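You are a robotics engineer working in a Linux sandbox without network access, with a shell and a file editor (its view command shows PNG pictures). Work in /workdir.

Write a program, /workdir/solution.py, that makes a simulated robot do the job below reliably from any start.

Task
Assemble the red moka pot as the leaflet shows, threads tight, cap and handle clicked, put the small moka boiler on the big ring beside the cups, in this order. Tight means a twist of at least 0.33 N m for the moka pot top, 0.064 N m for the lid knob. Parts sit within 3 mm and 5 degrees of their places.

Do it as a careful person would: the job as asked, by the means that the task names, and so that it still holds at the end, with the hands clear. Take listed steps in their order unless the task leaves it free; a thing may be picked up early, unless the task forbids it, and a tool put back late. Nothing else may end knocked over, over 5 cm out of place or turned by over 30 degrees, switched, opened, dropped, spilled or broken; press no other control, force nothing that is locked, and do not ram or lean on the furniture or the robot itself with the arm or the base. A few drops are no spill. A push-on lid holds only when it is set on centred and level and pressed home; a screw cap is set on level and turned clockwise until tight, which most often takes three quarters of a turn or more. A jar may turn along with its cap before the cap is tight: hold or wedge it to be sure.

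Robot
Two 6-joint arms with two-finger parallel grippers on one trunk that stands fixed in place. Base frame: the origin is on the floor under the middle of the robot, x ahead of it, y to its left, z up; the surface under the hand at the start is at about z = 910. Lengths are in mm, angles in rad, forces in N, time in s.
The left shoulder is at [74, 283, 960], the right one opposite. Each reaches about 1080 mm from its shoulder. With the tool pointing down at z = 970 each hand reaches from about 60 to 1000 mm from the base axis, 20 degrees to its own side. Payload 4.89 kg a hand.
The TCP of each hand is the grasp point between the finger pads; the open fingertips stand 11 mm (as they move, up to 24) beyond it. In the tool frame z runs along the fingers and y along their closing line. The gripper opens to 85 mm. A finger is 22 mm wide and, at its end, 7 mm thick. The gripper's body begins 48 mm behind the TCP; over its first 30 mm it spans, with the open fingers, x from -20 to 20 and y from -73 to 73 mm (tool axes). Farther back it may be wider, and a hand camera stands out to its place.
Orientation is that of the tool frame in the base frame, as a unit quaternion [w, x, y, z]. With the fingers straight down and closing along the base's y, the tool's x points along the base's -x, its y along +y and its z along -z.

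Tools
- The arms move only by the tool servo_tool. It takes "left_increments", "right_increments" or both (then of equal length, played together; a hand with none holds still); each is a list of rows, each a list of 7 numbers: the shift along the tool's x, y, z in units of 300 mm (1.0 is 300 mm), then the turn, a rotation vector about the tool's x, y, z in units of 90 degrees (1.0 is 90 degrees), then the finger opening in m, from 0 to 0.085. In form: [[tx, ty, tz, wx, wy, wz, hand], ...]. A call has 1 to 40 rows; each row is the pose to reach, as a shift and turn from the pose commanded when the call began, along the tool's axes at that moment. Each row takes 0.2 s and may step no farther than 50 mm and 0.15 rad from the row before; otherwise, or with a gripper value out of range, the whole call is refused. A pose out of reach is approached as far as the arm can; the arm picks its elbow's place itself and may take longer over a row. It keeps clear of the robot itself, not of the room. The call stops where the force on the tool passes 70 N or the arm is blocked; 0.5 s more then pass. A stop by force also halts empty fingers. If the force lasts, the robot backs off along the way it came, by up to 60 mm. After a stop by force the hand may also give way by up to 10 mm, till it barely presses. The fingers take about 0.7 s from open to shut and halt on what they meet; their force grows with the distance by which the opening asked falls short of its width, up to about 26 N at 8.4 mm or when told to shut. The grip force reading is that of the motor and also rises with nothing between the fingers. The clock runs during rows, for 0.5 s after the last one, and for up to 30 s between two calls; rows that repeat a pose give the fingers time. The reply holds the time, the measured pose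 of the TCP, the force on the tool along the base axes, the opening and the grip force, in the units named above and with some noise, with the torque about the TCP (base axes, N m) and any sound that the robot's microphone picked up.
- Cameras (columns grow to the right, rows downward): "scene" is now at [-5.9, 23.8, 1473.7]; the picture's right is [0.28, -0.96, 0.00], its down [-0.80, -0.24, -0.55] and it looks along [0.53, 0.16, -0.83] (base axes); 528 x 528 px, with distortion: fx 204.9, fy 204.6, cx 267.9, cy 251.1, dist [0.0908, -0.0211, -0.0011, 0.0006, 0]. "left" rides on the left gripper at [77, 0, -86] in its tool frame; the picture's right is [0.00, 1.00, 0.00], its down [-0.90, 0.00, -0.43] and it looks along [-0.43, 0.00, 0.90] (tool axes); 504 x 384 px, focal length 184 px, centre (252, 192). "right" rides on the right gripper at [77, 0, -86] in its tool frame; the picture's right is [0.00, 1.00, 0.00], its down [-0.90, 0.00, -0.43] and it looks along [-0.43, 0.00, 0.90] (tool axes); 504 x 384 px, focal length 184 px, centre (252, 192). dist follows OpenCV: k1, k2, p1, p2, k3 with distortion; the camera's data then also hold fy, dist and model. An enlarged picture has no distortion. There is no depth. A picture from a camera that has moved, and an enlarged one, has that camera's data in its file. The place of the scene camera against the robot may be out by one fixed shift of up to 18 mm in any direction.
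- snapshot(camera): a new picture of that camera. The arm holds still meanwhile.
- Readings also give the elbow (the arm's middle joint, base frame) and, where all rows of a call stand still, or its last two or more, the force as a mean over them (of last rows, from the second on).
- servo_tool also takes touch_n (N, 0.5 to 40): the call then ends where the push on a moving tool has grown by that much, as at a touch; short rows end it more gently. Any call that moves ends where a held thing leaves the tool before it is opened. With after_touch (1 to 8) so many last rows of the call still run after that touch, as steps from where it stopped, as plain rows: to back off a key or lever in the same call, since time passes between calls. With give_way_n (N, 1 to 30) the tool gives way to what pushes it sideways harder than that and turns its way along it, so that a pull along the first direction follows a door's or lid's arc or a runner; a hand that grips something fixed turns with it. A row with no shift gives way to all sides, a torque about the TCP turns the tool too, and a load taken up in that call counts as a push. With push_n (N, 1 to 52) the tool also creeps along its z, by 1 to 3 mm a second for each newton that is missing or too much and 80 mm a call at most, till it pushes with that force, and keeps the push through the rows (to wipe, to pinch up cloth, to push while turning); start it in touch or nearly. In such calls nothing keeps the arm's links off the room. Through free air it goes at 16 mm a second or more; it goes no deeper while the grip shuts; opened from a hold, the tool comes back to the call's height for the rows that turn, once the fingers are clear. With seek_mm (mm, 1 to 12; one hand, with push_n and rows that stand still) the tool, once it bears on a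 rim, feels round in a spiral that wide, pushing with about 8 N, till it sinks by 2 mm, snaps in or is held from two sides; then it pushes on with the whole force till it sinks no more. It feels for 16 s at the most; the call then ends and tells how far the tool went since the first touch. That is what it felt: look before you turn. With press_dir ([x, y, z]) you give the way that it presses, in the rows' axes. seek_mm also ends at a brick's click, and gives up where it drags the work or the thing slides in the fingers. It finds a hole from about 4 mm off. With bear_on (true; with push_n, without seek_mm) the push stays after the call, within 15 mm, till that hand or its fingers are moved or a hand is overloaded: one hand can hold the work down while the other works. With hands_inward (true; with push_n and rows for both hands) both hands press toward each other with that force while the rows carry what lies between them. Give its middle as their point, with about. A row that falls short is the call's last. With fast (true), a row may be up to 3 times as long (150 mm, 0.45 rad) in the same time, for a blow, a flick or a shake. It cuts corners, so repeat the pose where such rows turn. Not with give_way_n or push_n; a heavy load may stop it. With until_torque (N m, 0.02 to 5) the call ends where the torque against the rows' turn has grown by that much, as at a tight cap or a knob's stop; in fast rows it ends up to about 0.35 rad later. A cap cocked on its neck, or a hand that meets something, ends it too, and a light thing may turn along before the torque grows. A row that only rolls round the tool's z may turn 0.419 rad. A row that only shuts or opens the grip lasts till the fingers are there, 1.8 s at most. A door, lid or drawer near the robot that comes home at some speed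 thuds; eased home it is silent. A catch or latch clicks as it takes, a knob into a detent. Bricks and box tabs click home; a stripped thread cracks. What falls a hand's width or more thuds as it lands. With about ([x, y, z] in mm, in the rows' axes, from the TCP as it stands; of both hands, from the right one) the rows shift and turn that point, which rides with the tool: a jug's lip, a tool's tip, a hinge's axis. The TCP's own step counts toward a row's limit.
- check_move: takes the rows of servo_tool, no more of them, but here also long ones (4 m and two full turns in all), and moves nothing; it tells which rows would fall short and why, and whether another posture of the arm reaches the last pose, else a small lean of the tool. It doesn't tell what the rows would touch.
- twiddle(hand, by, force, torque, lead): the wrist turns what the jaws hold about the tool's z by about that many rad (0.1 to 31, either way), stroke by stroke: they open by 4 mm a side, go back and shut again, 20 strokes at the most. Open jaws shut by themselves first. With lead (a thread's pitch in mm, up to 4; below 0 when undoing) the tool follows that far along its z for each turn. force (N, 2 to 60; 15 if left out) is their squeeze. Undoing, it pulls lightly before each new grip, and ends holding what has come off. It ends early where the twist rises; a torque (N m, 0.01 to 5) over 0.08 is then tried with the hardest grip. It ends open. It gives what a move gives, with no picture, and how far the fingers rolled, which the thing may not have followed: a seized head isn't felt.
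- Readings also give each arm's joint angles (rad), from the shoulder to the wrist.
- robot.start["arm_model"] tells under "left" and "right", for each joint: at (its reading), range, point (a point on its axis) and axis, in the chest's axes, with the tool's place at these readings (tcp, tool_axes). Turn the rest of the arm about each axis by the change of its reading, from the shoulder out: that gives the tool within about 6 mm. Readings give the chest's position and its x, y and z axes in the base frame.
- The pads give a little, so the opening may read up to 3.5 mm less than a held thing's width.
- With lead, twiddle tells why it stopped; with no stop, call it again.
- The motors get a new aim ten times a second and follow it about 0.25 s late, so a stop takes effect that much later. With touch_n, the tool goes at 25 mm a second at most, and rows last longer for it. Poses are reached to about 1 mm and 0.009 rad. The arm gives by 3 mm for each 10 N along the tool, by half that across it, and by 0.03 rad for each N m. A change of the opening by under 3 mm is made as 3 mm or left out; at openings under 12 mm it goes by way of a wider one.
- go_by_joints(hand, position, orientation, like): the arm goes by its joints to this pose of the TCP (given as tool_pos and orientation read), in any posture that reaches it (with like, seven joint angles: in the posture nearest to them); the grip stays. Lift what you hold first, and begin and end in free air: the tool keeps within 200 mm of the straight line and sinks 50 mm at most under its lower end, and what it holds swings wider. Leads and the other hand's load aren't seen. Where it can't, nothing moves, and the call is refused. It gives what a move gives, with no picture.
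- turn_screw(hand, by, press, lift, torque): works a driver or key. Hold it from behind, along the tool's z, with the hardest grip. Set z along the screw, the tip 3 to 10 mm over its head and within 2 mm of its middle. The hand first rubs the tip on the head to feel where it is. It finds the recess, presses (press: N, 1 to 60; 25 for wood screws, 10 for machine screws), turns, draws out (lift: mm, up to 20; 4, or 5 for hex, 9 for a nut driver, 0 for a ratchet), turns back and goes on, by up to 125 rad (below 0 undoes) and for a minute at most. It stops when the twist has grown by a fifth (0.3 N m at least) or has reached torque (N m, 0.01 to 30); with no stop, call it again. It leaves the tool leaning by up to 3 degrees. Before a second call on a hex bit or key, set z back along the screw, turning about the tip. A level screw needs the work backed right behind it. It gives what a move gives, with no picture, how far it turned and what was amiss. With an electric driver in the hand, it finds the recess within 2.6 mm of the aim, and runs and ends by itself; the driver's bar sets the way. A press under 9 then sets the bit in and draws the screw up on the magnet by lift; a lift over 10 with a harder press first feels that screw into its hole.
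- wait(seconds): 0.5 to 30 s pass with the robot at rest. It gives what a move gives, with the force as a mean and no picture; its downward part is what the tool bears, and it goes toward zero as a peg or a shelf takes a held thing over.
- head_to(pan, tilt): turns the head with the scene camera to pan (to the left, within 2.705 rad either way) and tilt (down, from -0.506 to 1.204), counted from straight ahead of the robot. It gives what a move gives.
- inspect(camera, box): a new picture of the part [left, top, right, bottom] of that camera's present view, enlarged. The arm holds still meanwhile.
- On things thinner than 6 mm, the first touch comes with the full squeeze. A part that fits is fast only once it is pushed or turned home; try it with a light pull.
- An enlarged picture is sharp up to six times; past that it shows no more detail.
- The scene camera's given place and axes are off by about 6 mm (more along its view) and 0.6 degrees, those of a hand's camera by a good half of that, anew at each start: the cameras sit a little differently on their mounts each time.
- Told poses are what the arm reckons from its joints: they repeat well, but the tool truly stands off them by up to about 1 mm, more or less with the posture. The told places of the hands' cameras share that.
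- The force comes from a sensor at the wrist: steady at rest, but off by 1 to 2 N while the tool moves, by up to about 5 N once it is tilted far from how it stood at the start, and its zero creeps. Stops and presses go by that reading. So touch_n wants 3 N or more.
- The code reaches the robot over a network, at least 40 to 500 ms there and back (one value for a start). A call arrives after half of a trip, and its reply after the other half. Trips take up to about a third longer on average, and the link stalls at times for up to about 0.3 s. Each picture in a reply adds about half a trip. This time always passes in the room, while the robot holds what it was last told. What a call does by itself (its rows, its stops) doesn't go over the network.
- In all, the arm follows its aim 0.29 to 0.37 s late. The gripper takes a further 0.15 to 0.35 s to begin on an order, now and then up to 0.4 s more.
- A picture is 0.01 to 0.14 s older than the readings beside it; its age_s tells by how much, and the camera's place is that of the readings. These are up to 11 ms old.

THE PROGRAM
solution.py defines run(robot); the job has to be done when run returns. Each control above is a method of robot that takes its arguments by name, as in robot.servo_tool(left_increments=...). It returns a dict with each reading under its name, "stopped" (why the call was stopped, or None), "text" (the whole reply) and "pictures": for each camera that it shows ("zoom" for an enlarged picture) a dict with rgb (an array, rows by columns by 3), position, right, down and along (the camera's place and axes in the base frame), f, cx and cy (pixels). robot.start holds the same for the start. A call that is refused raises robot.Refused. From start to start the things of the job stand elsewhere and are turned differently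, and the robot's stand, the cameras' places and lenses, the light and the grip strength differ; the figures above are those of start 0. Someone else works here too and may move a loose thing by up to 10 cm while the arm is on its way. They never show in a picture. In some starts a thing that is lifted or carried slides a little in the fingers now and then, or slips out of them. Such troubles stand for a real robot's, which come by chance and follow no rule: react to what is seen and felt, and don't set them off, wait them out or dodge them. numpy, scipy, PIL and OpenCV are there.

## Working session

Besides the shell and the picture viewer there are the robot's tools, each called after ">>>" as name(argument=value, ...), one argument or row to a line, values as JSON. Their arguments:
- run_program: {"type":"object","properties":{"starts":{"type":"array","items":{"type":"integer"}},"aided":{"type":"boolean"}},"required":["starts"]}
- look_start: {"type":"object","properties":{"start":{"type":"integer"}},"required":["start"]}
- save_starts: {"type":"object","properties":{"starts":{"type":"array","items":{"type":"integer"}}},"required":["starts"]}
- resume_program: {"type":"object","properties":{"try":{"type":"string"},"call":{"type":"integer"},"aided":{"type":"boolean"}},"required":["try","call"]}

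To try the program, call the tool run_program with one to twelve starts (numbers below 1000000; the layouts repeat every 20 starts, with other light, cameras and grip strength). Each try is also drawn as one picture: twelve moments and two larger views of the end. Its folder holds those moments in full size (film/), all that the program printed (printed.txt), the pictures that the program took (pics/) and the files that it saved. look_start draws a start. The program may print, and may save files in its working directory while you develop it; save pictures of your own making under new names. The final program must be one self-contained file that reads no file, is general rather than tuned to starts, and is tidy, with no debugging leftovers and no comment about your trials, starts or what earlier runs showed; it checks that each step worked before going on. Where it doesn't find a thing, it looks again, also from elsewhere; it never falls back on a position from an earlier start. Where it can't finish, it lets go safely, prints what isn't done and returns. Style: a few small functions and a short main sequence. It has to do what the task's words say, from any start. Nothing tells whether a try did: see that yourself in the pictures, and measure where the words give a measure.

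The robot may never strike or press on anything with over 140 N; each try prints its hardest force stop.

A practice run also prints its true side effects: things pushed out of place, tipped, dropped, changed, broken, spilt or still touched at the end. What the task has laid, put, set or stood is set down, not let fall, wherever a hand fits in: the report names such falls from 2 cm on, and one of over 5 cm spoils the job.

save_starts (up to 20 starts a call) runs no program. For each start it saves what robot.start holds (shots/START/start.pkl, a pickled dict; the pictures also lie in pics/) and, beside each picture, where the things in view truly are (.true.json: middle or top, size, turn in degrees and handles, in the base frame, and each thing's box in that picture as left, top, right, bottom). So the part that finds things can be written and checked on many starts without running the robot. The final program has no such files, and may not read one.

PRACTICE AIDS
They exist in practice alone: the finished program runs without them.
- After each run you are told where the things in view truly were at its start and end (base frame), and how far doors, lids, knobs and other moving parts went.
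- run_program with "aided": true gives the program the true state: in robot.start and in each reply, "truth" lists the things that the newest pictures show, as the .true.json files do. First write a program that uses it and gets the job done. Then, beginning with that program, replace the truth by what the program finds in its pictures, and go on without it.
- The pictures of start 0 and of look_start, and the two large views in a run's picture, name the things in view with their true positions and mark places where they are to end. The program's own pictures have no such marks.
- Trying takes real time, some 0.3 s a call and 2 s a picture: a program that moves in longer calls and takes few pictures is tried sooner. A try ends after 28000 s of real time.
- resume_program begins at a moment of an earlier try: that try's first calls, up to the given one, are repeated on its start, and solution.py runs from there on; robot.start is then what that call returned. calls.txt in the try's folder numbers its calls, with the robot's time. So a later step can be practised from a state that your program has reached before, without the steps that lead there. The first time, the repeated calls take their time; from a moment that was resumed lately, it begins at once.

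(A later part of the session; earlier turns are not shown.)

```bash
cd /workdir && cat fin/c_vision.py fin/d_parts.py
```

```text
# ---------------------------------------------------------------- pictures

def finger_reach(opening):
    """How far the fingertips stand beyond the TCP."""
    return math.sqrt(57.1 ** 2 - ((opening - 13) / 2) ** 2) - 33.4


def smooth(image, sigma):
    return cv2.GaussianBlur(image, (0, 0), sigma)


def pick_pixels(image, uv):
    return cv2.remap(image, uv.astype(np.float32), None, cv2.INTER_LINEAR)


def edge_image(rgb):
    """Thin edges, each pixel holding their strength and doubled direction as a 2-vector."""
    image = smooth(np.log(rgb.astype(np.float32) + 30), 0.9)
    tensor = (((cv2.Sobel(image, -1, 1, 0) + 1j * cv2.Sobel(image, -1, 0, 1)) / 8) ** 2).mean(-1)
    slope, angle = np.sqrt(abs(tensor)), np.angle(tensor) / 2
    v, u = np.indices(slope.shape, np.float32)
    du, dv = np.cos(angle), np.sin(angle)
    before, after = (cv2.remap(slope, u + k * du, v + k * dv, cv2.INTER_LINEAR) for k in (-1, 1))
    noise = np.percentile(slope, 30)
    weight = np.clip((slope - 2.5 * noise) / (slope + 2 * noise + 0.008), 0, 1) / np.maximum(abs(du), abs(dv))
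    on = (weight > 0) & (slope >= before) & (slope > after)
    peak = 0.5 * (before - after) / np.minimum(before - 2 * slope + after, -1e-9)
    u, v, value = (u + peak * du)[on], (v + peak * dv)[on], (weight * np.exp(2j * angle))[on]
    edges = np.zeros(slope.shape, np.complex64)
    for x, y in itertools.product((np.floor(u), np.floor(u) + 1), (np.floor(v), np.floor(v) + 1)):
        at = np.clip(y, 0, len(edges) - 1).astype(int), np.clip(x, 0, edges.shape[1] - 1).astype(int)
        np.add.at(edges, at, value * (1 - abs(u - x)) * (1 - abs(v - y)))
    edges[:2] = edges[-2:] = edges[:, :2] = edges[:, -2:] = 0
    return np.dstack([edges.real, edges.imag])


class View:
    """A picture with its camera. mount corrects the told camera pose; white is the counter's log colour."""

    def __init__(self, picture, mount, white=0.0, hand=None):
        axes = np.c_[picture["right"], picture["down"], picture["along"]]
        self.eye, self.axes = picture["position"] + axes @ mount[:3], axes @ turn(mount[3:6])
        self.f, self.centre = picture["f"], np.array([picture["cx"], picture["cy"]]) - 0.5
        self.rgb, self.white, self.hand, self.maps = picture["rgb"], white, hand, {}

    def project(self, P):
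        d = (P - self.eye) @ self.axes
        return d[..., :2] / np.maximum(d[..., 2:], 1) * self.f + self.centre

    def on_plane(self, uv, z):
        d = np.concatenate([(uv - self.centre) / self.f, np.ones_like(uv[..., :1])], -1) @ self.axes.T
        return self.eye + d * (z - self.eye[2]) / d[..., 2:]

    def sees(self, P, margin=2):
        uv = self.project(P)
        return ((uv >= margin) & (uv <= np.array(self.rgb.shape[1::-1]) - 1 - margin)).all(-1)

    def scale(self, P):
        """Pixels to the mm at P."""
        return self.f / max((P - self.eye) @ self.axes[:, 2], 1)

    def colours(self, P):
        """Brightness, redness and yellowness at a grid of points, against the counter's."""
        if "colours" not in self.maps:
            r, g, b = (np.log(smooth(self.rgb, 1.5) + 5.0) - self.white).transpose(2, 0, 1)
            self.maps["colours"] = np.dstack([(r + g + b) / 3, r - g, g - b]).astype(np.float32)
        return pick_pixels(self.maps["colours"], self.project(P))

    def edges(self, blur):
        """The edge image, spread by about blur pixels, and the spread taken."""
        if "edges" not in self.maps:
            self.maps["edges"] = edge_image(self.rgb)
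        blur = round(1.4 ** round(math.log(max(blur, 0.75), 1.4)), 2)
        if blur not in self.maps:
            edges = smooth(self.maps["edges"], blur) * np.float32(math.hypot(blur, 0.4) * 2.5)
            self.maps[blur] = edges / np.maximum(1, np.linalg.norm(edges, axis=-1, keepdims=True))
        return self.maps[blur], blur

    def behind_fingers(self, P):
        hidden = np.zeros(len(P), bool)
        if self.hand:
            tool, opening = self.hand
            eye, rays = tool.inverse()(self.eye), (P - self.eye) @ tool.R
            for side in (-1, 1):
                corners = np.array([[-12, side * (opening / 2 - 0.3), -70],
                                    [12, side * (opening / 2 + 16), finger_reach(opening) + 1]])
                t = np.sort((corners[:, None] - eye) / rays, 0)
                hidden |= t[0].max(1) < np.minimum(t[1].min(1), 1)
        return hidden


class Outline:
    """The edges that views should show of a shape, for rating poses near one pose.

    The columns of basis are the shifts and turns that a row of amounts is counted in.
    """

    def __init__(self, shape, views, pose, basis=np.eye(6)[:, :3], count=48):
        self.pivot, self.basis = pose(shape.middle + Z * shape.height / 5), basis
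        self.seen, self.total = [], 1e-6
        for view in views:
            P, T, W = shape.outline(pose.inverse()(view.eye), count)
            P, T = pose(P), T @ pose.R.T
            shown = view.sees(P) & ~view.behind_fingers(P)
            if shown.sum() >= 3:
                self.add(view, P[shown], T[shown], W[shown])

    def add(self, view, P, T, W):
        uv = view.project(P)
        tangents = view.project(P + T) - uv
        sizes = np.linalg.norm(tangents, axis=1) + 1e-9
        normals = tangents[:, ::-1] * [1, -1] / sizes[:, None]
        W = W * np.minimum(1, sizes / view.scale(self.pivot))
        wanted = np.c_[normals[:, 0] ** 2 - normals[:, 1] ** 2, 2 * normals.prod(1)] * W[:, None]
        nudged = P + 1e-3 * (self.basis.T[:, None, :3] + np.cross(self.basis.T[:, None, 3:], P - self.pivot))
        slopes = ((view.project(nudged) - uv) * normals).sum(-1).T * 1e3
        self.seen.append((view, P - self.pivot, normals, wanted, slopes))
        self.total += W.sum()

    def moves(self, amounts):
        steps = amounts @ self.basis.T
        return self.pivot + steps[:, :3], turn(steps[:, 3:])

    def matches(self, amounts, blur, offsets=(0,)):
        """For each view: how well its edges match at the outline's points and beside them."""
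        pivots, turns = self.moves(amounts)
        for view, P, normals, wanted, slopes in self.seen:
            edges, pixels = view.edges(blur * view.scale(self.pivot))
            uv = view.project(P @ turns.transpose(0, 2, 1) + pivots[:, None])
            yield [(pick_pixels(edges, uv + k * pixels * normals) * wanted).sum(-1) / self.total
                   for k in offsets], slopes / pixels

    def score(self, amounts, blur):
        return sum((here.sum(1) for (here,), _ in self.matches(amounts, blur)), np.zeros(len(amounts)))

    def climb(self, amounts, blur, prior):
        """One Gauss-Newton step toward a better score, drawn weakly toward prior."""
        stiffness = np.tile(0.02 * np.eye(len(prior)), (len(amounts), 1, 1))
        pull = 0.004 * (prior - amounts)
        for sides, slopes in self.matches(amounts, blur, (-1, 0, 1)):
            before, here, after = np.maximum(sides, 0)
            stiffness += ((before + here + after)[..., None] * slopes).transpose(0, 2, 1) @ slopes
            pull += 2 * (after - before) @ slopes
        return amounts + np.linalg.solve(stiffness, pull[..., None])[..., 0]


def fit(shape, views, pose, spread, axes=None, blur=1.5, fine=0.15, starts=32):
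    """The pose near the given one at which the shape's edges best match the views, and its score (0 to 1).

    spread: how far off the pose may be, as three shifts and three turns along axes (its own if left out).
    """
    spread = np.array(spread, float)
    free = spread > 0
    basis = (np.kron(np.eye(2), pose.R if axes is None else axes) * spread)[:, free]
    nearby = np.minimum(1, np.array([1, 1, 1.5, 0.04, 0.04, 0.04])[free] / spread[free])
    random, prior = np.random.default_rng(0), np.zeros(free.sum())
    for count, scatter, coarse, steps in ((30 * starts, 1, 0.6, 12), (starts, nearby, 0.25, 10), (1, 0, 0, 4)):
        outline = Outline(shape, views, pose, basis)

        def best(amounts, blur, count):
            merit = outline.score(amounts, blur) - 0.002 * ((amounts - prior) ** 2).sum(1)
            return amounts[np.argsort(-merit)[:count]]

        amounts = best(random.normal(size=(count, len(prior))) * scatter, blur, starts)
        amounts[-1] = 0
        for width in np.geomspace(max(fine, blur * coarse), fine, steps):
            amounts = outline.climb(amounts, width, prior)
        amounts = best(amounts, fine, 1)
        (pivot,), (R,) = outline.moves(amounts)
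        pose, prior = Pose(pivot, R) @ (pose + -outline.pivot), prior - amounts[0]
    return pose, float(outline.score(amounts, fine)[0])


def evidence(shape, views, pose, blur=0.3, doubt=0.2):
    """The length of the edges that the views confirm, less a share of all that they should show."""
    outline = Outline(shape, views, pose)
    return (outline.score(np.zeros((1, 3)), blur)[0] - doubt) * outline.total


def nearest_views(views, points, count=5):
    """The views that show the points largest; a big thing need not show whole."""
    share = 0.8 if np.ptp(points[:, 0]) < 180 else 0.4
    views = [view for view in views if view.sees(points).mean() > share]
    return sorted(views, key=lambda view: length(view.eye - points.mean(0)) / view.f)[:count]


def coloured(views, points, low, high):
    """Which of the points have a colour within these bounds in at least half of the views."""
    colours = np.array([view.colours(points[None])[0] for view in views])
    return ((colours > low) & (colours < high)).all(-1).mean(0) >= 0.5


def plane_grid(origin, size, z, step=1):
    return np.dstack([*(np.indices(size) * step + np.reshape(origin, (2, 1, 1))), np.full(size, z)])


def agreement(views, grid):
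    """How well, up to 1, the views agree about the pattern at each point of a grid: a surface lies where they do."""
    total, squares, count = np.zeros((3, *grid.shape[:2]))
    for view in views:
        grey, seen = view.colours(grid)[..., 0], view.sees(grid, 10)
        pattern = grey - smooth(grey, 3)
        pattern *= seen / np.sqrt(smooth(pattern ** 2, 3) + 1e-6)
        total, squares, count = total + pattern, squares + pattern ** 2, count + seen
    return smooth(total ** 2 - squares, 3) / (smooth(squares * (count - 1), 3) + 0.1)


def search(shape, views, area, rests, levels, colour=None, tile=64):
    """Likely poses, best first, of a shape that lies in one of the equally tilted rests on one of the levels."""
    cell = np.mgrid[:tile:4, :tile:4].reshape(2, -1).T + 2 - tile / 2
    shifts = np.concatenate([np.c_[cell, np.full(len(cell), z - levels[0])] for z in levels])
    probe, found, poses = colour[0] if colour else shape.middle, [], []
    height = levels[0] + ((probe - shape.corners) @ rests[0][2]).max()
    for x, y in itertools.product(*(np.arange(low + tile / 2, high + tile / 2, tile) for low, high in area)):
        centre = np.array([x, y, height])
        near = nearest_views(views, centre + (shape.corners - probe) @ rests[0].T, 4)
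        tried = shifts[coloured(near, centre + shifts, *colour[1:])] if colour and near else shifts
        for R in rests if len(near) >= 2 and len(tried) else ():
            pose = Pose(centre - R @ probe, R)
            scores = Outline(shape, near, pose, count=24).score(tried, 2.2)
            found.append((scores.max(), pose + tried[scores.argmax()]))
    for _, pose in sorted(found, key=lambda entry: -entry[0]):
        if sum(length(pose(shape.middle) - other(shape.middle)) < 15 for other in poses) < min(len(rests), 3):
            poses.append(pose)
            yield pose


# ---------------------------------------------------------------- camera calibration

def counter_colour(pictures):
    """Log colour of the stone: the brighter, least red part of what the pictures show."""
    pixels = np.log(np.concatenate([smooth(p["rgb"], 2)[::6, ::6].reshape(-1, 3) for p in pictures]) + 5.0)
    pixels = pixels[pixels.mean(1) > np.percentile(pixels.mean(1), 40)]
    redness = pixels[:, 0] - pixels[:, 1]
    return np.median(pixels[redness <= np.median(redness)], 0)


def speckles(view, grid):
    """The counter's pattern as seen from above, and where it is bare stone."""
    rgb = cv2.remap(view.rgb, view.project(grid).astype(np.float32), None, cv2.INTER_CUBIC).astype(np.float32)
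    grey, soft, seen = np.log(rgb.mean(-1) + 20), smooth(rgb, 3) + 10, view.sees(grid)
    tint = np.log(soft[..., 0] / soft[..., 2])
    stone = cv2.erode((abs(tint - np.percentile(tint[seen], 35)) < 0.15).astype(np.uint8), np.ones((19, 19)))
    inside = cv2.erode(seen.astype(np.uint8), np.ones((47, 47)), borderValue=0)
    return smooth(grey, 0.9) - smooth(grey, 6), stone & inside


def match_speckles(first, second, mask):
    """Pairs of grid places at which two such patterns show the same speckle."""
    corners, pairs = cv2.goodFeaturesToTrack(first, 150, 0.01, 14, mask=mask, blockSize=11), []
    for u, v in [] if corners is None else corners[:, 0].astype(int):
        match = cv2.matchTemplate(second[v - 22:v + 23, u - 22:u + 23], first[v - 9:v + 10, u - 9:u + 10],
                                  cv2.TM_CCOEFF_NORMED)
        j, i = np.unravel_index(match.argmax(), match.shape)
        if match[j, i] > 0.88 and 0 < min(i, j) and max(i, j) < 26:
            dj, di = (0.5 * (a - c) / (a - 2 * b + c) for a, b, c in (match[j - 1:j + 2, i], match[j, i - 1:i + 2]))
            pairs.append([v, u, v + j - 13 + dj, u + i - 13 + di])
    return np.reshape(pairs, (-1, 2, 2))


def calibrate(pictures):
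    """The error of a hand camera's mount that makes its pictures of the counter agree."""
    x, sigma = np.zeros(7), np.array([3, 3, 3, 0.006, 0.006, 0.006, 1])
    eyes = np.array([picture["position"][:2] for picture in pictures])
    origin, size = eyes.min(0) - 250, tuple((np.ptp(eyes, axis=0) + 500).astype(int))

    def misfit(x, scale):
        views, z = [View(picture, x) for picture in pictures], COUNTER + x[6]
        gaps = np.concatenate([(views[i].on_plane(a, z) - views[j].on_plane(b, z))[:, :2].ravel()
                               for i, j, a, b in pairs]) / scale
        return np.r_[np.sign(gaps) * np.sqrt(np.log1p(gaps ** 2)), x / sigma]

    for scales in ((3, 1), (1, 0.4)):
        views, z, pairs = [View(picture, x) for picture in pictures], COUNTER + x[6], []
        flat = [speckles(view, plane_grid(origin, size, z)) for view in views]
        for i, j in itertools.combinations(range(len(views)), 2):
            places = match_speckles(flat[i][0], flat[j][0], flat[i][1] & flat[j][1]) + origin
            places = np.dstack([places, np.full((len(places), 2), z)])
            pairs.append((i, j, views[i].project(places[:, 0]), views[j].project(places[:, 1])))
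        for scale in scales:
            x = least_squares(misfit, x, x_scale=sigma, args=(scale,)).x
    return x[:6]


# ---------------------------------------------------------------- the parts

def around(height, aside=0.0, angles=np.arange(24) * math.tau / 24):
    """Holds from above on a round part: poses of the point between the fingertips."""
    return [Pose(R=turn(Z * angle)) @ Pose([0, aside, height], DOWN) for angle in angles]


def across(height, play=(0, -0.25, 0.25, -0.5, 0.5)):
    """Holds from above that leave the pot's handle and spout free."""
    return around(height, angles=[side + angle for side in (0, math.pi) for angle in play])


@dataclass(eq=False)
class Thing:
    name: str
    shape: Shape
    colour: tuple = None    # a point on it, and the least and most of View.colours there
    holds: list = None
    width: float = 0        # between the fingers
    seat: Pose = Pose()     # in the finished pot, from the boiler's foot
    host: "Thing" = None    # the part that takes it
    entered: float = 0      # its foot sinks below this height only if it goes in
    lean: float = 0.35      # most lean of the hand with which it can still be put in
    squeeze: float = 10
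    loose: float = 0        # how much higher it sits before it is screwed or pressed home
    rests: tuple = (0, math.pi / 2, math.pi)    # tilts at which it can lie, the usual one first
    keyed: bool = False     # whether its turn about its own axis shows
    lift: float = 15        # height at which it is looked at in the hand


STEEL = (-2, -0.08, -0.2), (0.6, 0.1, 0.1)
TOP_BODY = Turned((29, 0, 0), (31.5, 0, 0.5), (31.5, 22, 0), (30.5, 23, 1), (33.5, 81, 1), (31.6, 81, 1),
                  (28.5, 23, 0), (10, 23, 0), (5.9, 63.5, 1), (5.1, 65.3, 2), (0, 65.3, 0), (0, 19, 0), (29, 19, 0))
TOP_POST = box(31, 46.4, 53.5, 59.3, 6.4), box(38, 43, 59.3, 72.5, 2.5, weight=2)

BOILER = Thing(
    "boiler",
    Shape(Turned((0, 0, 0), (34.7, 1.5, 0.5), (35, 26, 0), (33.8, 36, 0), (31.1, 46, 0.7), (28, 46, 0),
                 (28, 56, 0), (27, 58, 1), (25.4, 57.8, 1), (25, 44, 0), (32, 26, 0), (32, 3, 0), (0, 3, 0))),
    ((0, 0, 45), (-2, -0.08, -0.15), (-0.1, 0.1, 0.12)), around(48), 56)
FUNNEL = Thing(
    "funnel",
    Shape(Turned((0, 0, 0), (4, 0, 1), (4, 20, 0), (24.7, 30, 1), (24.7, 50.5, 0), (27, 50.5, 0), (27.2, 51.7, 1),
                 (22.7, 51.7, 1), (22.4, 34, 0), (19.5, 30.5, 0.3), (2.9, 22, 2), (0, 20, 0))),
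    ((0, 0, 42), *STEEL), around(48.5), 54, Pose(Z * 8), BOILER, 22, lean=0.9,
    rests=(0, 0.97, 1.47, math.pi))
SIEVE = Thing(
    "sieve",
    Shape(Turned((0, 0, 0), (21.1, 0, 0.5), (21.2, 17.2, 1), (19.3, 16.8, 1), (19.3, 2, 0.5), (0, 2, 0))),
    ((0, 0, 10), *STEEL), around(12), 43, Pose(Z * 40), FUNNEL, 55)
PAD = Thing(
    "coffee pad",
    Shape(Turned((0, 0, 0), (16.2, 0, 0), (18.4, 2, 1), (18.4, 11, 1), (16.2, 13, 0.5), (0, 13, 0))),
    ((0, 0, 9), (-1.1, 0.2, 0.05), (-0.1, 0.4, 0.25)), around(8), 37, Pose(Z * 43), SIEVE, 56,
    squeeze=2, rests=(0, math.pi / 2))
GASKET = Thing(
    "gasket",
    Shape(Turned((18.8, 0, 0.5), (21.5, 0, 0), (21.5, 2, 0), (27, 2, 0.7), (27.2, 5.8, 1), (18.9, 5.8, 1),
                 (17.8, 2.2, 0.7))),
    ((22.5, 0, 5), (0, -0.08, -0.15), (0.8, 0.08, 0.04)), around(2.5, aside=20.6), 12.5, Pose(Z * 57.5),
    FUNNEL, 62, lean=0.2, rests=(0, math.pi))
FILTER = Thing(
    "filter disc",
    Shape(Turned((0, 0, 0), (17.5, 0, 0.5), (17.5, 3, 0), (26.5, 3, 0.3), (26.5, 4.6, 1), (0, 4.6, 0))),
    ((0, 0, 4), *STEEL), around(1.6), 53, Pose(Z * 60.5), GASKET, 66, lean=0.2, rests=(0, math.pi))
TOP = Thing(
    "top", Shape(TOP_BODY, *TOP_POST),
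    ((0, 0, 55), (-3, 0.2, -0.2), (0.5, 2, 0.3)), across(59), 66.8, Pose(Z * 47), BOILER, 56.5, squeeze=16,
    loose=5, keyed=True)
CAP = Thing(
    "cap",
    Shape(Turned((6.5, 0, 1), (9.8, 0.2, 1), (9.8, 14, 1), (7.8, 16, 1), (0, 16, 0), (0, 11, 0), (6.5, 11, 0))),
    ((0, 0, 9), (-1.5, -0.1, 0.25), (0.8, 0.25, 1.2)), around(9), 20, Pose(Z * 102), TOP, 109, lean=0.2,
    loose=2)
HANDLE = Thing(
    "handle",
    Shape(box(-5.9, 9.1, 0, 15.5, 8, crease=0.3, weight=2),
          box(-3.1, 3.1, 15.5, 15.6, 3.1, crease=0), box(-3.1, 3.1, -0.1, 0, 3.1, crease=0),
          Block([(10, 15), (10, 4), (14, 1.7), (25, 1.7), (25, 13.5)], 7.8, 0, 1.2),
          Block([(15, 13.9), (15, -42), (26.6, -43.5), (27.2, -41), (28.8, 9), (26, 13.3)], 7.8, 0, 1.2)),
    ((21, 0, -10), (-1.42, -0.08, -0.3), (-0.2, 0.08, 0.02)),
    [Pose([21.3, 5.5 * side, -18], np.c_[-Z, -side * X, side * Y]) for side in (1, -1)],
    13.5, Pose([40.5, 0, 106.3]), TOP, 113, lean=0.2, loose=1.7, rests=(-math.pi / 2, math.pi / 2), keyed=True)
LID = Thing(
    "lid",
    Shape(Turned((0, 0, 0), (29.5, 0, 0.5), (29.5, 6.5, 0), (34, 6.5, 0.7), (34, 9, 1), (20, 13, 0),
                 (2.5, 14.5, 0), (2.5, 24, 2), (0, 24, 0))),
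    ((10, 0, 13), *STEEL), around(3), 68, Pose(Z * 121.5), TOP, 125.5, lean=0.55, rests=(0, 2.7))
KNOB = Thing(
    "knob",
    Shape(Turned((0, 0, 0), (8.8, 0.3, 1), (9, 11, 0), (12, 13, 1), (12, 19.2, 1), (10, 21.1, 1), (0, 21, 0))),
    ((0, 0, 14), (-3, -0.08, -0.3), (-0.1, 0.08, 0.02)), around(12), 24, Pose(Z * 136), LID, 142.5, lean=0.55,
    loose=3, rests=(0, 1.38, math.pi))
PARTS = BOILER, FUNNEL, SIEVE, PAD, GASKET, FILTER, TOP, CAP, HANDLE, LID, KNOB

SOCKET_HOLDS = [Pose([6.5, 0, 3], turn(Z * angle) @ DOWN) for angle in (math.pi, 0)]
SOCKET_WIDTH = 16
PRESS_POINTS = {CAP: (0, 0, 16), HANDLE: (6.5, 0, 15.5)}

CUP = Shape(Turned((0, 0, 0), (17, 0, 0), (27, 12, 0), (30, 28, 0), (30.5, 55, 0.5), (29, 56.5, 1), (26.8, 55.3, 1),
                   (26, 28, 0), (20, 10, 0), (0, 6, 0)))
CUPS = [Thing("cup", CUP, rests=(0,)) for _ in range(2)]
RING = Shape(Turned((110.3, 0, 1), (114.2, 0, 1)))
LEAFLET = Thing("leaflet", Shape(*[(box(19 * k - 10, 200 - 3 * k, 0, 33.2 * (k + 1), 220), Pose(-220 * Y))
                                   for k in range(8)]))


def assembly(parts):
    """The pot as it is with these parts put together."""
    shape = Shape(*(solid for part in parts for solid in part.shape.placed(part.seat)))
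    if TOP in parts:
        return Thing("pot", shape, ((0, 0, 90), *TOP.colour[1:]), across(100, (0,)), TOP.width, squeeze=TOP.squeeze,
                     rests=(0,), keyed=True, lift=7)
    return Thing("pot", shape, None, BOILER.holds, BOILER.width, rests=(0,))


def among(part, parts):
    """The part's shape, with the other parts at their seats hiding its edges."""
    return Shape(*part.shape.solids, hiders=[solid for other in parts if other is not part
                                             for solid in other.shape.placed(part.seat.inverse() @ other.seat)])
```

```bash
cd /workdir && cat fin/e_scene.py fin/f_arm.py
```

```text
# ---------------------------------------------------------------- the counter

class Scene:
    """Top view of the counter: its boards, the things found on it and clutter that was not recognised."""
    ORIGIN, STEP, SIZE = np.array([150, -900]), 3, (300, 560)
    CLUTTER_TOP = COUNTER + 60

    def __init__(self):
        self.floor = np.full(self.SIZE, COUNTER, np.float32)
        self.clutter = np.zeros(self.SIZE, np.float32)
        self.things, self.last_seen = {}, {}
        self.snapped = False    # whether a snap was heard since the last part was put in

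    def lose(self, thing):
        """Notes that the thing is not where it is booked."""
        self.last_seen[thing] = self.things.pop(thing)(thing.shape.middle)

    def map_surfaces(self, views):
        """Boards show by their colour; the counter is bare where the views agree on its pattern."""
        bare = np.max([agreement(views, plane_grid(self.ORIGIN, 2 * np.array(self.SIZE), level, self.STEP / 2))
                       for level in (COUNTER, BOARD)], 0)
        self.clutter = np.clip((0.65 - bare[::2, ::2]) / 0.4, 0, 1).astype(np.float32)
        grid, wood = plane_grid(self.ORIGIN, self.SIZE, BOARD, self.STEP), 0
        for view in views:
            colours = view.colours(grid)
            wooden = ((colours > (-0.8, 0.06, 0.04)) & (colours < (0.6, 0.21, 0.25))).all(-1)
            wood = wood + view.sees(grid) * (wooden - 0.5)
        mask = cv2.morphologyEx((wood > 0).astype(np.uint8), cv2.MORPH_OPEN, np.ones((7, 7)))
        for contour in cv2.findContours(mask, cv2.RETR_EXTERNAL, cv2.CHAIN_APPROX_SIMPLE)[0]:
            if cv2.contourArea(contour) * self.STEP ** 2 > 120 ** 2:
                cv2.fillConvexPoly(self.floor, cv2.convexHull(contour), BOARD)

    def cells(self, points):
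        return np.clip(np.round((points[..., :2] - self.ORIGIN) / self.STEP), 0, np.array(self.SIZE) - 1).astype(int)

    def lookup(self, image, points):
        cells = self.cells(points)
        return image[cells[..., 0], cells[..., 1]]

    def heights(self, without=(), margin=3):
        """Height of everything known, each thing widened by margin."""
        image = self.floor.copy()
        for thing, pose in self.things.items():
            for solid, at in thing.shape.placed(pose) if thing not in without else ():
                corners, layer = at(solid.corners), np.zeros_like(image)
                hull = cv2.convexHull(self.cells(corners)[:, ::-1].astype(np.int32))
                image = np.maximum(image, cv2.fillConvexPoly(layer, hull, float(corners[:, 2].max())))
        width = 2 * round(margin / self.STEP) + 1
        return cv2.dilate(image, cv2.getStructuringElement(cv2.MORPH_ELLIPSE, (width, width)))

    def ceiling(self, laden=False):
        """The height above which a hand may move fast; loads are carried low."""
        return np.maximum(self.heights(margin=18), COUNTER + 25 if laden else self.CLUTTER_TOP) + 18

    def vacant(self, thing, pose):
        """Whether the thing could lie there, on the counter and not inside another."""
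        middle = pose(thing.shape.middle)
        return COUNTER - 6 < pose(thing.shape.corners)[:, 2].min() < BOARD + 13 and all(
            length((at(other.shape.middle) - middle)[:2]) > min(thing.shape.size, other.shape.size, 70) * 0.6
            for other, at in self.things.items() if other is not thing)

    def overlap(self, heights, points):
        return float((self.lookup(heights, points) - points[:, 2]).max())

    def cluttered(self, points):
        return self.lookup(self.clutter, np.asarray(points))

    def crowding(self, points):
        """How far, from 0 to 1, the points reach into clutter."""
        return float((self.cluttered(points) * (self.CLUTTER_TOP - points[:, 2]) / 60).max(initial=0))

    def free_spot(self, near):
        """The place next to near that has the most level, bare room round it."""
        heights = self.heights()
        taken = (self.clutter > 0.5) | (heights > self.floor + 9) | (cv2.erode(heights, np.ones((3, 3))) < heights - 4)
        room = cv2.distanceTransform((~taken).astype(np.uint8), cv2.DIST_L2, 5) * self.STEP
        grid = plane_grid(self.ORIGIN, self.SIZE, 0, self.STEP) + self.floor[..., None] * Z
        merit = np.minimum(room, 70) - 0.12 * np.linalg.norm(grid - near, axis=-1)
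        return grid[np.unravel_index(merit.argmax(), self.SIZE)]


# ---------------------------------------------------------------- the arms

CAMERA = Pose([77, 0, -86], turn(Y * -0.443) @ np.c_[Y, -X, Z])
FOCAL, IMAGE = 184.4, np.array([504, 384])
WIDE_BOX = [110, 0, 394, 216]   # the part of a hand camera's view that the fingers leave free
WRIST = 242     # behind the TCP
ROLL_LIMIT = 2.98
PAN_LIMIT = -0.92   # farther outward, the shoulder's housing swings out to the counter's edge
HOVER = 50


def hand_points(opening):
    """Points on the outside of the gripper and its camera, in the tool frame."""
    end, half = finger_reach(max(0, opening - 12)), opening / 2
    finger = np.array([(11, half, end), (11, half + 7, end), (11, half + 13.5, end - 7), (14, half + 18, end - 37),
                       (20, 63 + opening / 8.5, -48), (20, 0, -48)])
    finger = np.concatenate([np.linspace(a, b, 4) for a, b in zip(finger, finger[1:])])
    return np.concatenate([*(finger * (x, y, 1) for x in (-1, 0, 1) for y in (-1, 1)),
                           list(itertools.product((-58, 45, 75, 107), (-25, 0, 25), (-76, -120))),
                           *(55 * circle(8) - Z * z for z in (110, 200))])


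class Arm:
    def __init__(self, robot, side, scene):
        self.robot, self.side, self.scene = robot, side, scene
        self.mirror = np.array([1, 1 if side == "right" else -1, 1])
        self.base = np.array([60, -420, 960]) * self.mirror
        self.home = Pose((520, -640, 1300) if side == "right" else (420, 560, 1300), DOWN)
        self.other_shoulder = np.array([170, 293]) * self.mirror[:2]
        self.mount, self.white = np.zeros(6), 0.0
        self.load = None    # the part in the hand, and its pose in the tool frame
        self.free_force = 0.0
        self.read(robot.start)
        self.aim, self.asked = self.tool, min(85, self.opening)     # what the arm was last told

    def read(self, reply):
        w, x, y, z = reply[self.side + "_orientation"]
        self.tool = Pose(reply[self.side + "_tool_pos"], Rotation.from_quat([x, y, z, w]).as_matrix())
        self.force, self.torque = (np.array(reply[f"{self.side}_ft_{name}"]) for name in ("force", "torque"))
        self.opening = reply[self.side + "_opening"]

    def call(self, control, **arguments):
        try:
            reply = control(**arguments)
        except self.robot.Refused as refusal:
            raise Trouble(str(refusal)) from None
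        self.scene.snapped |= bool(re.search("heard:.*(snap|click)", reply["text"]))
        return reply

    def held(self):
        return self.tool @ self.load[1]

    def holds_bar(self):
        """Whether the hand has the handle by its bar, not by its socket."""
        return self.load[0] is HANDLE and abs(self.load[1].R[1, 0]) > 0.7

    # ---- reach and room

    def posture(self, tool):
        """Last joint's angle, which falls while tightening, and points along the arm; None if out of reach."""
        z, x = tool.axis * self.mirror, tool.R[:, 0] * self.mirror
        wrist = (tool.p - self.base) * self.mirror - WRIST * z
        if length(wrist[:2]) < 220:
            return None
        pan = math.atan2(wrist[1], wrist[0]) - math.asin(134 / length(wrist[:2]))
        ahead, aside = turn(Z * pan).T[:2]
        link = unit(np.cross(z, aside))
        end = wrist - 100 * link - 134 * aside
        if pan < PAN_LIMIT or not 200 < length(end) < 806:
            return None
        bend = math.acos((length(end) ** 2 + 425 ** 2 - 392 ** 2) / (2 * 425 * length(end)))
        elbow = 425 * turn(aside * -bend) @ unit(end)
        points = np.concatenate([np.linspace(elbow, end, 7), [wrist - 100 * link, wrist]])
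        roll = math.atan2(-x @ np.cross(z, link), -x @ link) * -self.mirror[1]
        return roll, points * self.mirror + self.base

    def reaches(self, tool):
        posture = self.posture(tool)
        return bool(posture) and abs(posture[0]) < ROLL_LIMIT and length(tool.p[:2] - self.other_shoulder) > 260

    def within_reach(self, tool):
        """The pose, or the nearest one at its height that the arm reaches."""
        outward = (tool.p - self.base) * (1, 1, 0)
        for shift in range(0, 300, 10):
            moved = tool + shift * (unit(unit(outward) + X) if length(outward) < 550 else -unit(outward))
            if self.posture(moved):
                return moved
        raise Trouble(f"the {self.side} arm cannot reach {tool.p.round()}")

    def body(self, tool, opening):
        """Points on the hand and on the underside of the arm."""
        links = self.posture(self.within_reach(tool))[1]
        flanks = (links[:, None] + 50 * circle(6) - 30 * Z).reshape(-1, 3)
        return np.r_[tool(hand_points(opening)), links - 55 * Z, flanks]

    def laden(self, tool):
        """The same, with what the hand holds."""
        load = (tool @ self.load[1])(self.load[0].shape.corners) if self.load else np.zeros((0, 3))
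        return np.r_[self.body(tool, self.asked), load]

    def choose(self, options, opening, without=()):
        """Of options (penalty, tool pose, ...), the one in reach that leaves the hand most room, with its cost."""
        tight, wide = self.scene.heights(without), self.scene.heights(without, 12)

        def cost(penalty, tool):
            points = self.body(tool, opening)
            return (penalty + 3 * max(0, self.scene.overlap(tight, points) + 1) + 2 * self.scene.crowding(points)
                    + 0.2 * np.clip(self.scene.overlap(wide, points), 0, 15)
                    + 0.1 * length(turn_vector(self.tool.R.T @ tool.R)))

        return min(((cost(penalty, tool), tool, *rest) for penalty, tool, *rest in options
                    if self.reaches(tool) and self.reaches(tool.back(HOVER))),
                   key=lambda option: option[0], default=(math.inf, None, None))

    # ---- moves

    def play(self, poses, **options):
        """One call through the poses; tells whether a touch or a torque that options ask for ended it."""
        rows = [[*(step.p / 300), *(turn_vector(step.R) / (math.pi / 2)), self.asked / 1000]
                for step in (self.aim.inverse() @ pose for pose in poses)]
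        reply = self.call(self.robot.servo_tool, **{self.side + "_increments": rows}, **options)
        self.read(reply)
        self.reckon(poses[-1])
        stopped = reply["stopped"]
        if stopped and "left the tool" in stopped:
            raise self.dropped()
        if stopped and not options:
            raise Trouble(stopped)
        return bool(stopped)

    def reckon(self, goal):
        """Rows count from the commanded pose; the tool stands within about 1 mm of it unless it was held up."""
        off = goal.inverse() @ self.tool
        shift, twist = (np.where(abs(error) > limit, error, error * gain)
                        for error, limit, gain in ((off.p, 1.6, 0.3), (turn_vector(off.R), 0.02, 0.1)))
        self.aim = goal @ Pose(shift, turn(twist))

    def unload(self):
        """Books what the hand held as lying where it is now."""
        thing = self.load[0]
        self.scene.things[thing], self.load = self.held(), None
        return thing

    def dropped(self):
        if self.load:
            self.scene.lose(self.unload())
        return Trouble("the thing has slipped out of the fingers")

    def path(self, start, goal, step):
        """Poses along a straight line, turning the way round that the last joint allows."""
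        vector = turn_vector(start.R.T @ goal.R)

        def at(t, spin=0.0):
            return Pose(start.p + (goal.p - start.p) * t, start.R @ turn(vector * t) @ turn(Z * spin * t))

        rolls = np.unwrap([posture[0] for t in np.linspace(0, 1, 12) if (posture := self.posture(at(t)))] or [0])
        spin = math.copysign(math.tau, rolls[-1]) if abs(rolls[-1]) > math.pi else 0.0
        angle = length(vector + spin * Z) + (length(vector[:2]) / 2 if spin else 0)
        count = max(1, math.ceil(length(goal.p - start.p) / step), math.ceil(angle / 0.14))
        return [at((k + 1) / count, spin) for k in range(count)]

    def follow(self, stations, step=48, **options):
        poses = [pose for start, goal in zip([self.aim, *stations], stations) for pose in self.path(start, goal, step)]
        poses += [] if options else stations[-1:]
        return any(self.play(poses[k:k + 30], **options) for k in range(0, len(poses), 30))

    def move(self, goal, step=45, **options):
        return self.follow([goal], step, **options)

    def settle(self, goal, step=20):
        """Goes to goal as closely as the joints allow."""
        for _ in range(4):
            self.move(goal, step)
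            if length(self.tool.p - goal.p) < 1 and length(turn_vector(self.tool.R.T @ goal.R)) < 0.012:
                return
        if length(self.tool.p - goal.p) > 2.5:
            raise Trouble(f"the {self.side} arm does not get to {goal.p.round()}")

    def feel(self, way, touch=4, slow=8):
        """Goes straight by way, creeping for the last slow mm, unless it touches something; tells if it did."""
        end, self.free_force = self.aim + way, self.force[2]
        if length(way) > slow + 2 and self.move(end + unit(way) * -slow, 5, touch_n=touch):
            return True
        return self.move(end, 2, touch_n=touch)

    def roll(self, angle, count, **options):
        """Turns clockwise on the spot, in count steps."""
        self.play([self.aim @ Pose(R=turn(Z * angle * (k + 1) / count)) for k in range(count)], **options)

    def ease(self):
        """Takes the push off what the hand bears on."""
        for _ in range(4):
            if (push := self.force[2] - self.free_force) > 4:
                self.move(self.aim + Z * 0.35 * push, 5)

    def grip(self, opening):
        self.asked = min(85, max(0, opening))
        self.play([self.aim])

    def close_on(self, tool, width, squeeze, approach):
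        """Comes in along the fingers from approach mm back, and grips."""
        self.settle(tool.back(approach))
        if self.feel(tool.p - self.aim.p):
            if length(tool.p - self.tool.p) > 3:
                raise Trouble("the fingers land on something")
            self.move(self.aim.back(1.5))
        self.grip(width - squeeze)
        if abs(self.opening - width + 0.5) > 4.5:
            self.grip(width + 12)
            raise Trouble("the fingers do not close on the thing as they should")

    def release(self, opening):
        """Lets go of what stands on something, and draws the fingers out."""
        self.ease()
        pose, thing = self.held(), self.unload()
        self.grip(opening)
        depth = ((self.tool(Z * finger_reach(self.opening)) - pose(thing.shape.corners)) @ self.tool.axis).max()
        self.move(self.aim.back(max(depth, 0) + 15), 15)

    def put_down(self):
        """Lowers the held thing onto what is just below it, and lets go."""
        thing = self.load[0]
        if not self.feel(Z * -45, slow=45):
            raise Trouble(f"the {thing.name} finds no ground")
        self.release(thing.width + 10)

    def withdraw(self):
        """Backs out of whatever the hand was at."""
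        if self.tool.p[2] < 1130:
            self.move(self.within_reach(self.aim + Z * 2 * self.load[0].lift if self.load else self.aim.back(45)), 15)

    def upright(self):
        """The tool's orientation, pointing straight down."""
        return swing(self.aim.axis, -Z) @ self.aim.R

    def route(self, goal, bow, heights):
        """The cost and the stations of a way to goal that is bowed sideways and rises over what stands there."""
        line, aside = [self.aim, *self.path(self.aim, goal, 35)], bow * np.cross(Z, unit(goal.p - self.aim.p))
        steps = np.arange(len(line))
        poses = [self.within_reach(pose + aside * math.sin(math.pi * k / steps[-1])) for k, pose in enumerate(line)]
        needs = np.array([self.scene.overlap(heights, self.laden(pose)) for pose in poses])
        rises = (needs - 28 * (abs(steps[:, None] - steps) - 1).clip(0)).max(1).clip(0)
        cost = rises.sum() + abs(bow) + 15 * self.scene.cluttered([pose.p for pose in poses]).sum()
        return cost, [self.within_reach(pose + Z * rise) for pose, rise in zip(poses, rises)]

    def travel(self, goal, opening=None):
        """Goes to goal, clear of everything that stands on the way; with a load, round it rather than over it."""
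        heights = self.scene.ceiling(bool(self.load))
        bows = (0, 50, -50, 90, -90) if self.load and length((goal.p - self.aim.p)[:2]) > 150 else (0,)
        first, *stations = min((self.route(goal, bow, heights) for bow in bows), key=lambda route: route[0])[1]
        if length(first.p - self.aim.p) > 3:
            self.move(first)
        self.asked = self.asked if opening is None else min(85, opening)
        stations += [stations[-1], goal] if length(stations[-1].p - goal.p) > 0.1 else []
        self.follow(stations, 20 if self.load else 48)

    def ferry(self, goal, height):
        """Carries a tall load slowly and so low that it would land upright; puts it down if it bumps or sags."""
        loaded = self.force[2]
        for station in self.route(goal, 0, self.scene.heights(margin=18) + height)[1]:
            if self.move(station, 5, touch_n=5) or self.force[2] > loaded + 3:
                self.put_down()
                raise Trouble("the load has touched something on the way")

    def parked(self):
        return length(self.tool.p - self.home.p) < 10

    def park(self):
        if not self.parked():
            self.travel(self.home)

    # ---- looks

    def picture(self, box):
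        return self.call(self.robot.inspect, camera=self.side, box=[float(edge) for edge in box])["pictures"]["zoom"]

    def view(self, picture):
        return View(picture, self.mount, self.white, (self.tool, self.opening))

    def look(self, point, size):
        """An enlarged view, size mm high, round point."""
        x, y, depth = (self.tool @ CAMERA).inverse()(point)
        half = np.clip(size * FOCAL / depth / IMAGE[1], 1 / 6, 0.9) * IMAGE / 2
        centre = np.clip(IMAGE / 2 + FOCAL * np.array([x, y]) / depth, half, IMAGE - half)
        return self.view(self.picture([*(centre - half), *(centre + half)]))

    def sightlines(self, point, R):
        """Free poses with orientation R from which the camera sees point, each with its ray and a cost."""
        heights = self.scene.ceiling()
        for x, y in itertools.product((-0.12, -0.45, 0.2), (-0.45, 0, 0.45)):
            ray = R @ unit((x, y, 1))
            for far in range(190, 390, 25):
                tool = Pose(point - ray * far - R @ CAMERA.p, R)
                if self.reaches(tool) and self.scene.overlap(heights, self.laden(tool)) < 0:
                    yield ray, far * (1 + abs(x + 0.12) * (2.5 if self.load else 1)), tool
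                    break

    def viewpoints(self, point, R=DOWN):
        """Two poses that see point from well apart, if there are any; the tool leans outward from R if need be."""
        outward, lines = unit((point - self.base) * (1, 1, 0)), []
        for lean in 0, 0.3, 0.6:
            if len(lines) < 3:
                lines += self.sightlines(point, swing(-Z, lean * outward - Z) @ R)
        pair = max(itertools.combinations(lines, 2), default=(),
                   key=lambda pair: length(pair[0][0] - pair[1][0]) / (pair[0][1] + pair[1][1]))
        return sorted((tool for *_, tool in pair), key=lambda tool: length(tool.p - self.tool.p))

    def look_twice(self, point, size, R=DOWN):
        views = []
        for tool in self.viewpoints(point, R):
            self.travel(tool)
            views.append(self.look(point, size))
        if not views:
            raise Trouble(f"the {self.side} arm cannot look at {point.round()}")
        return views
```

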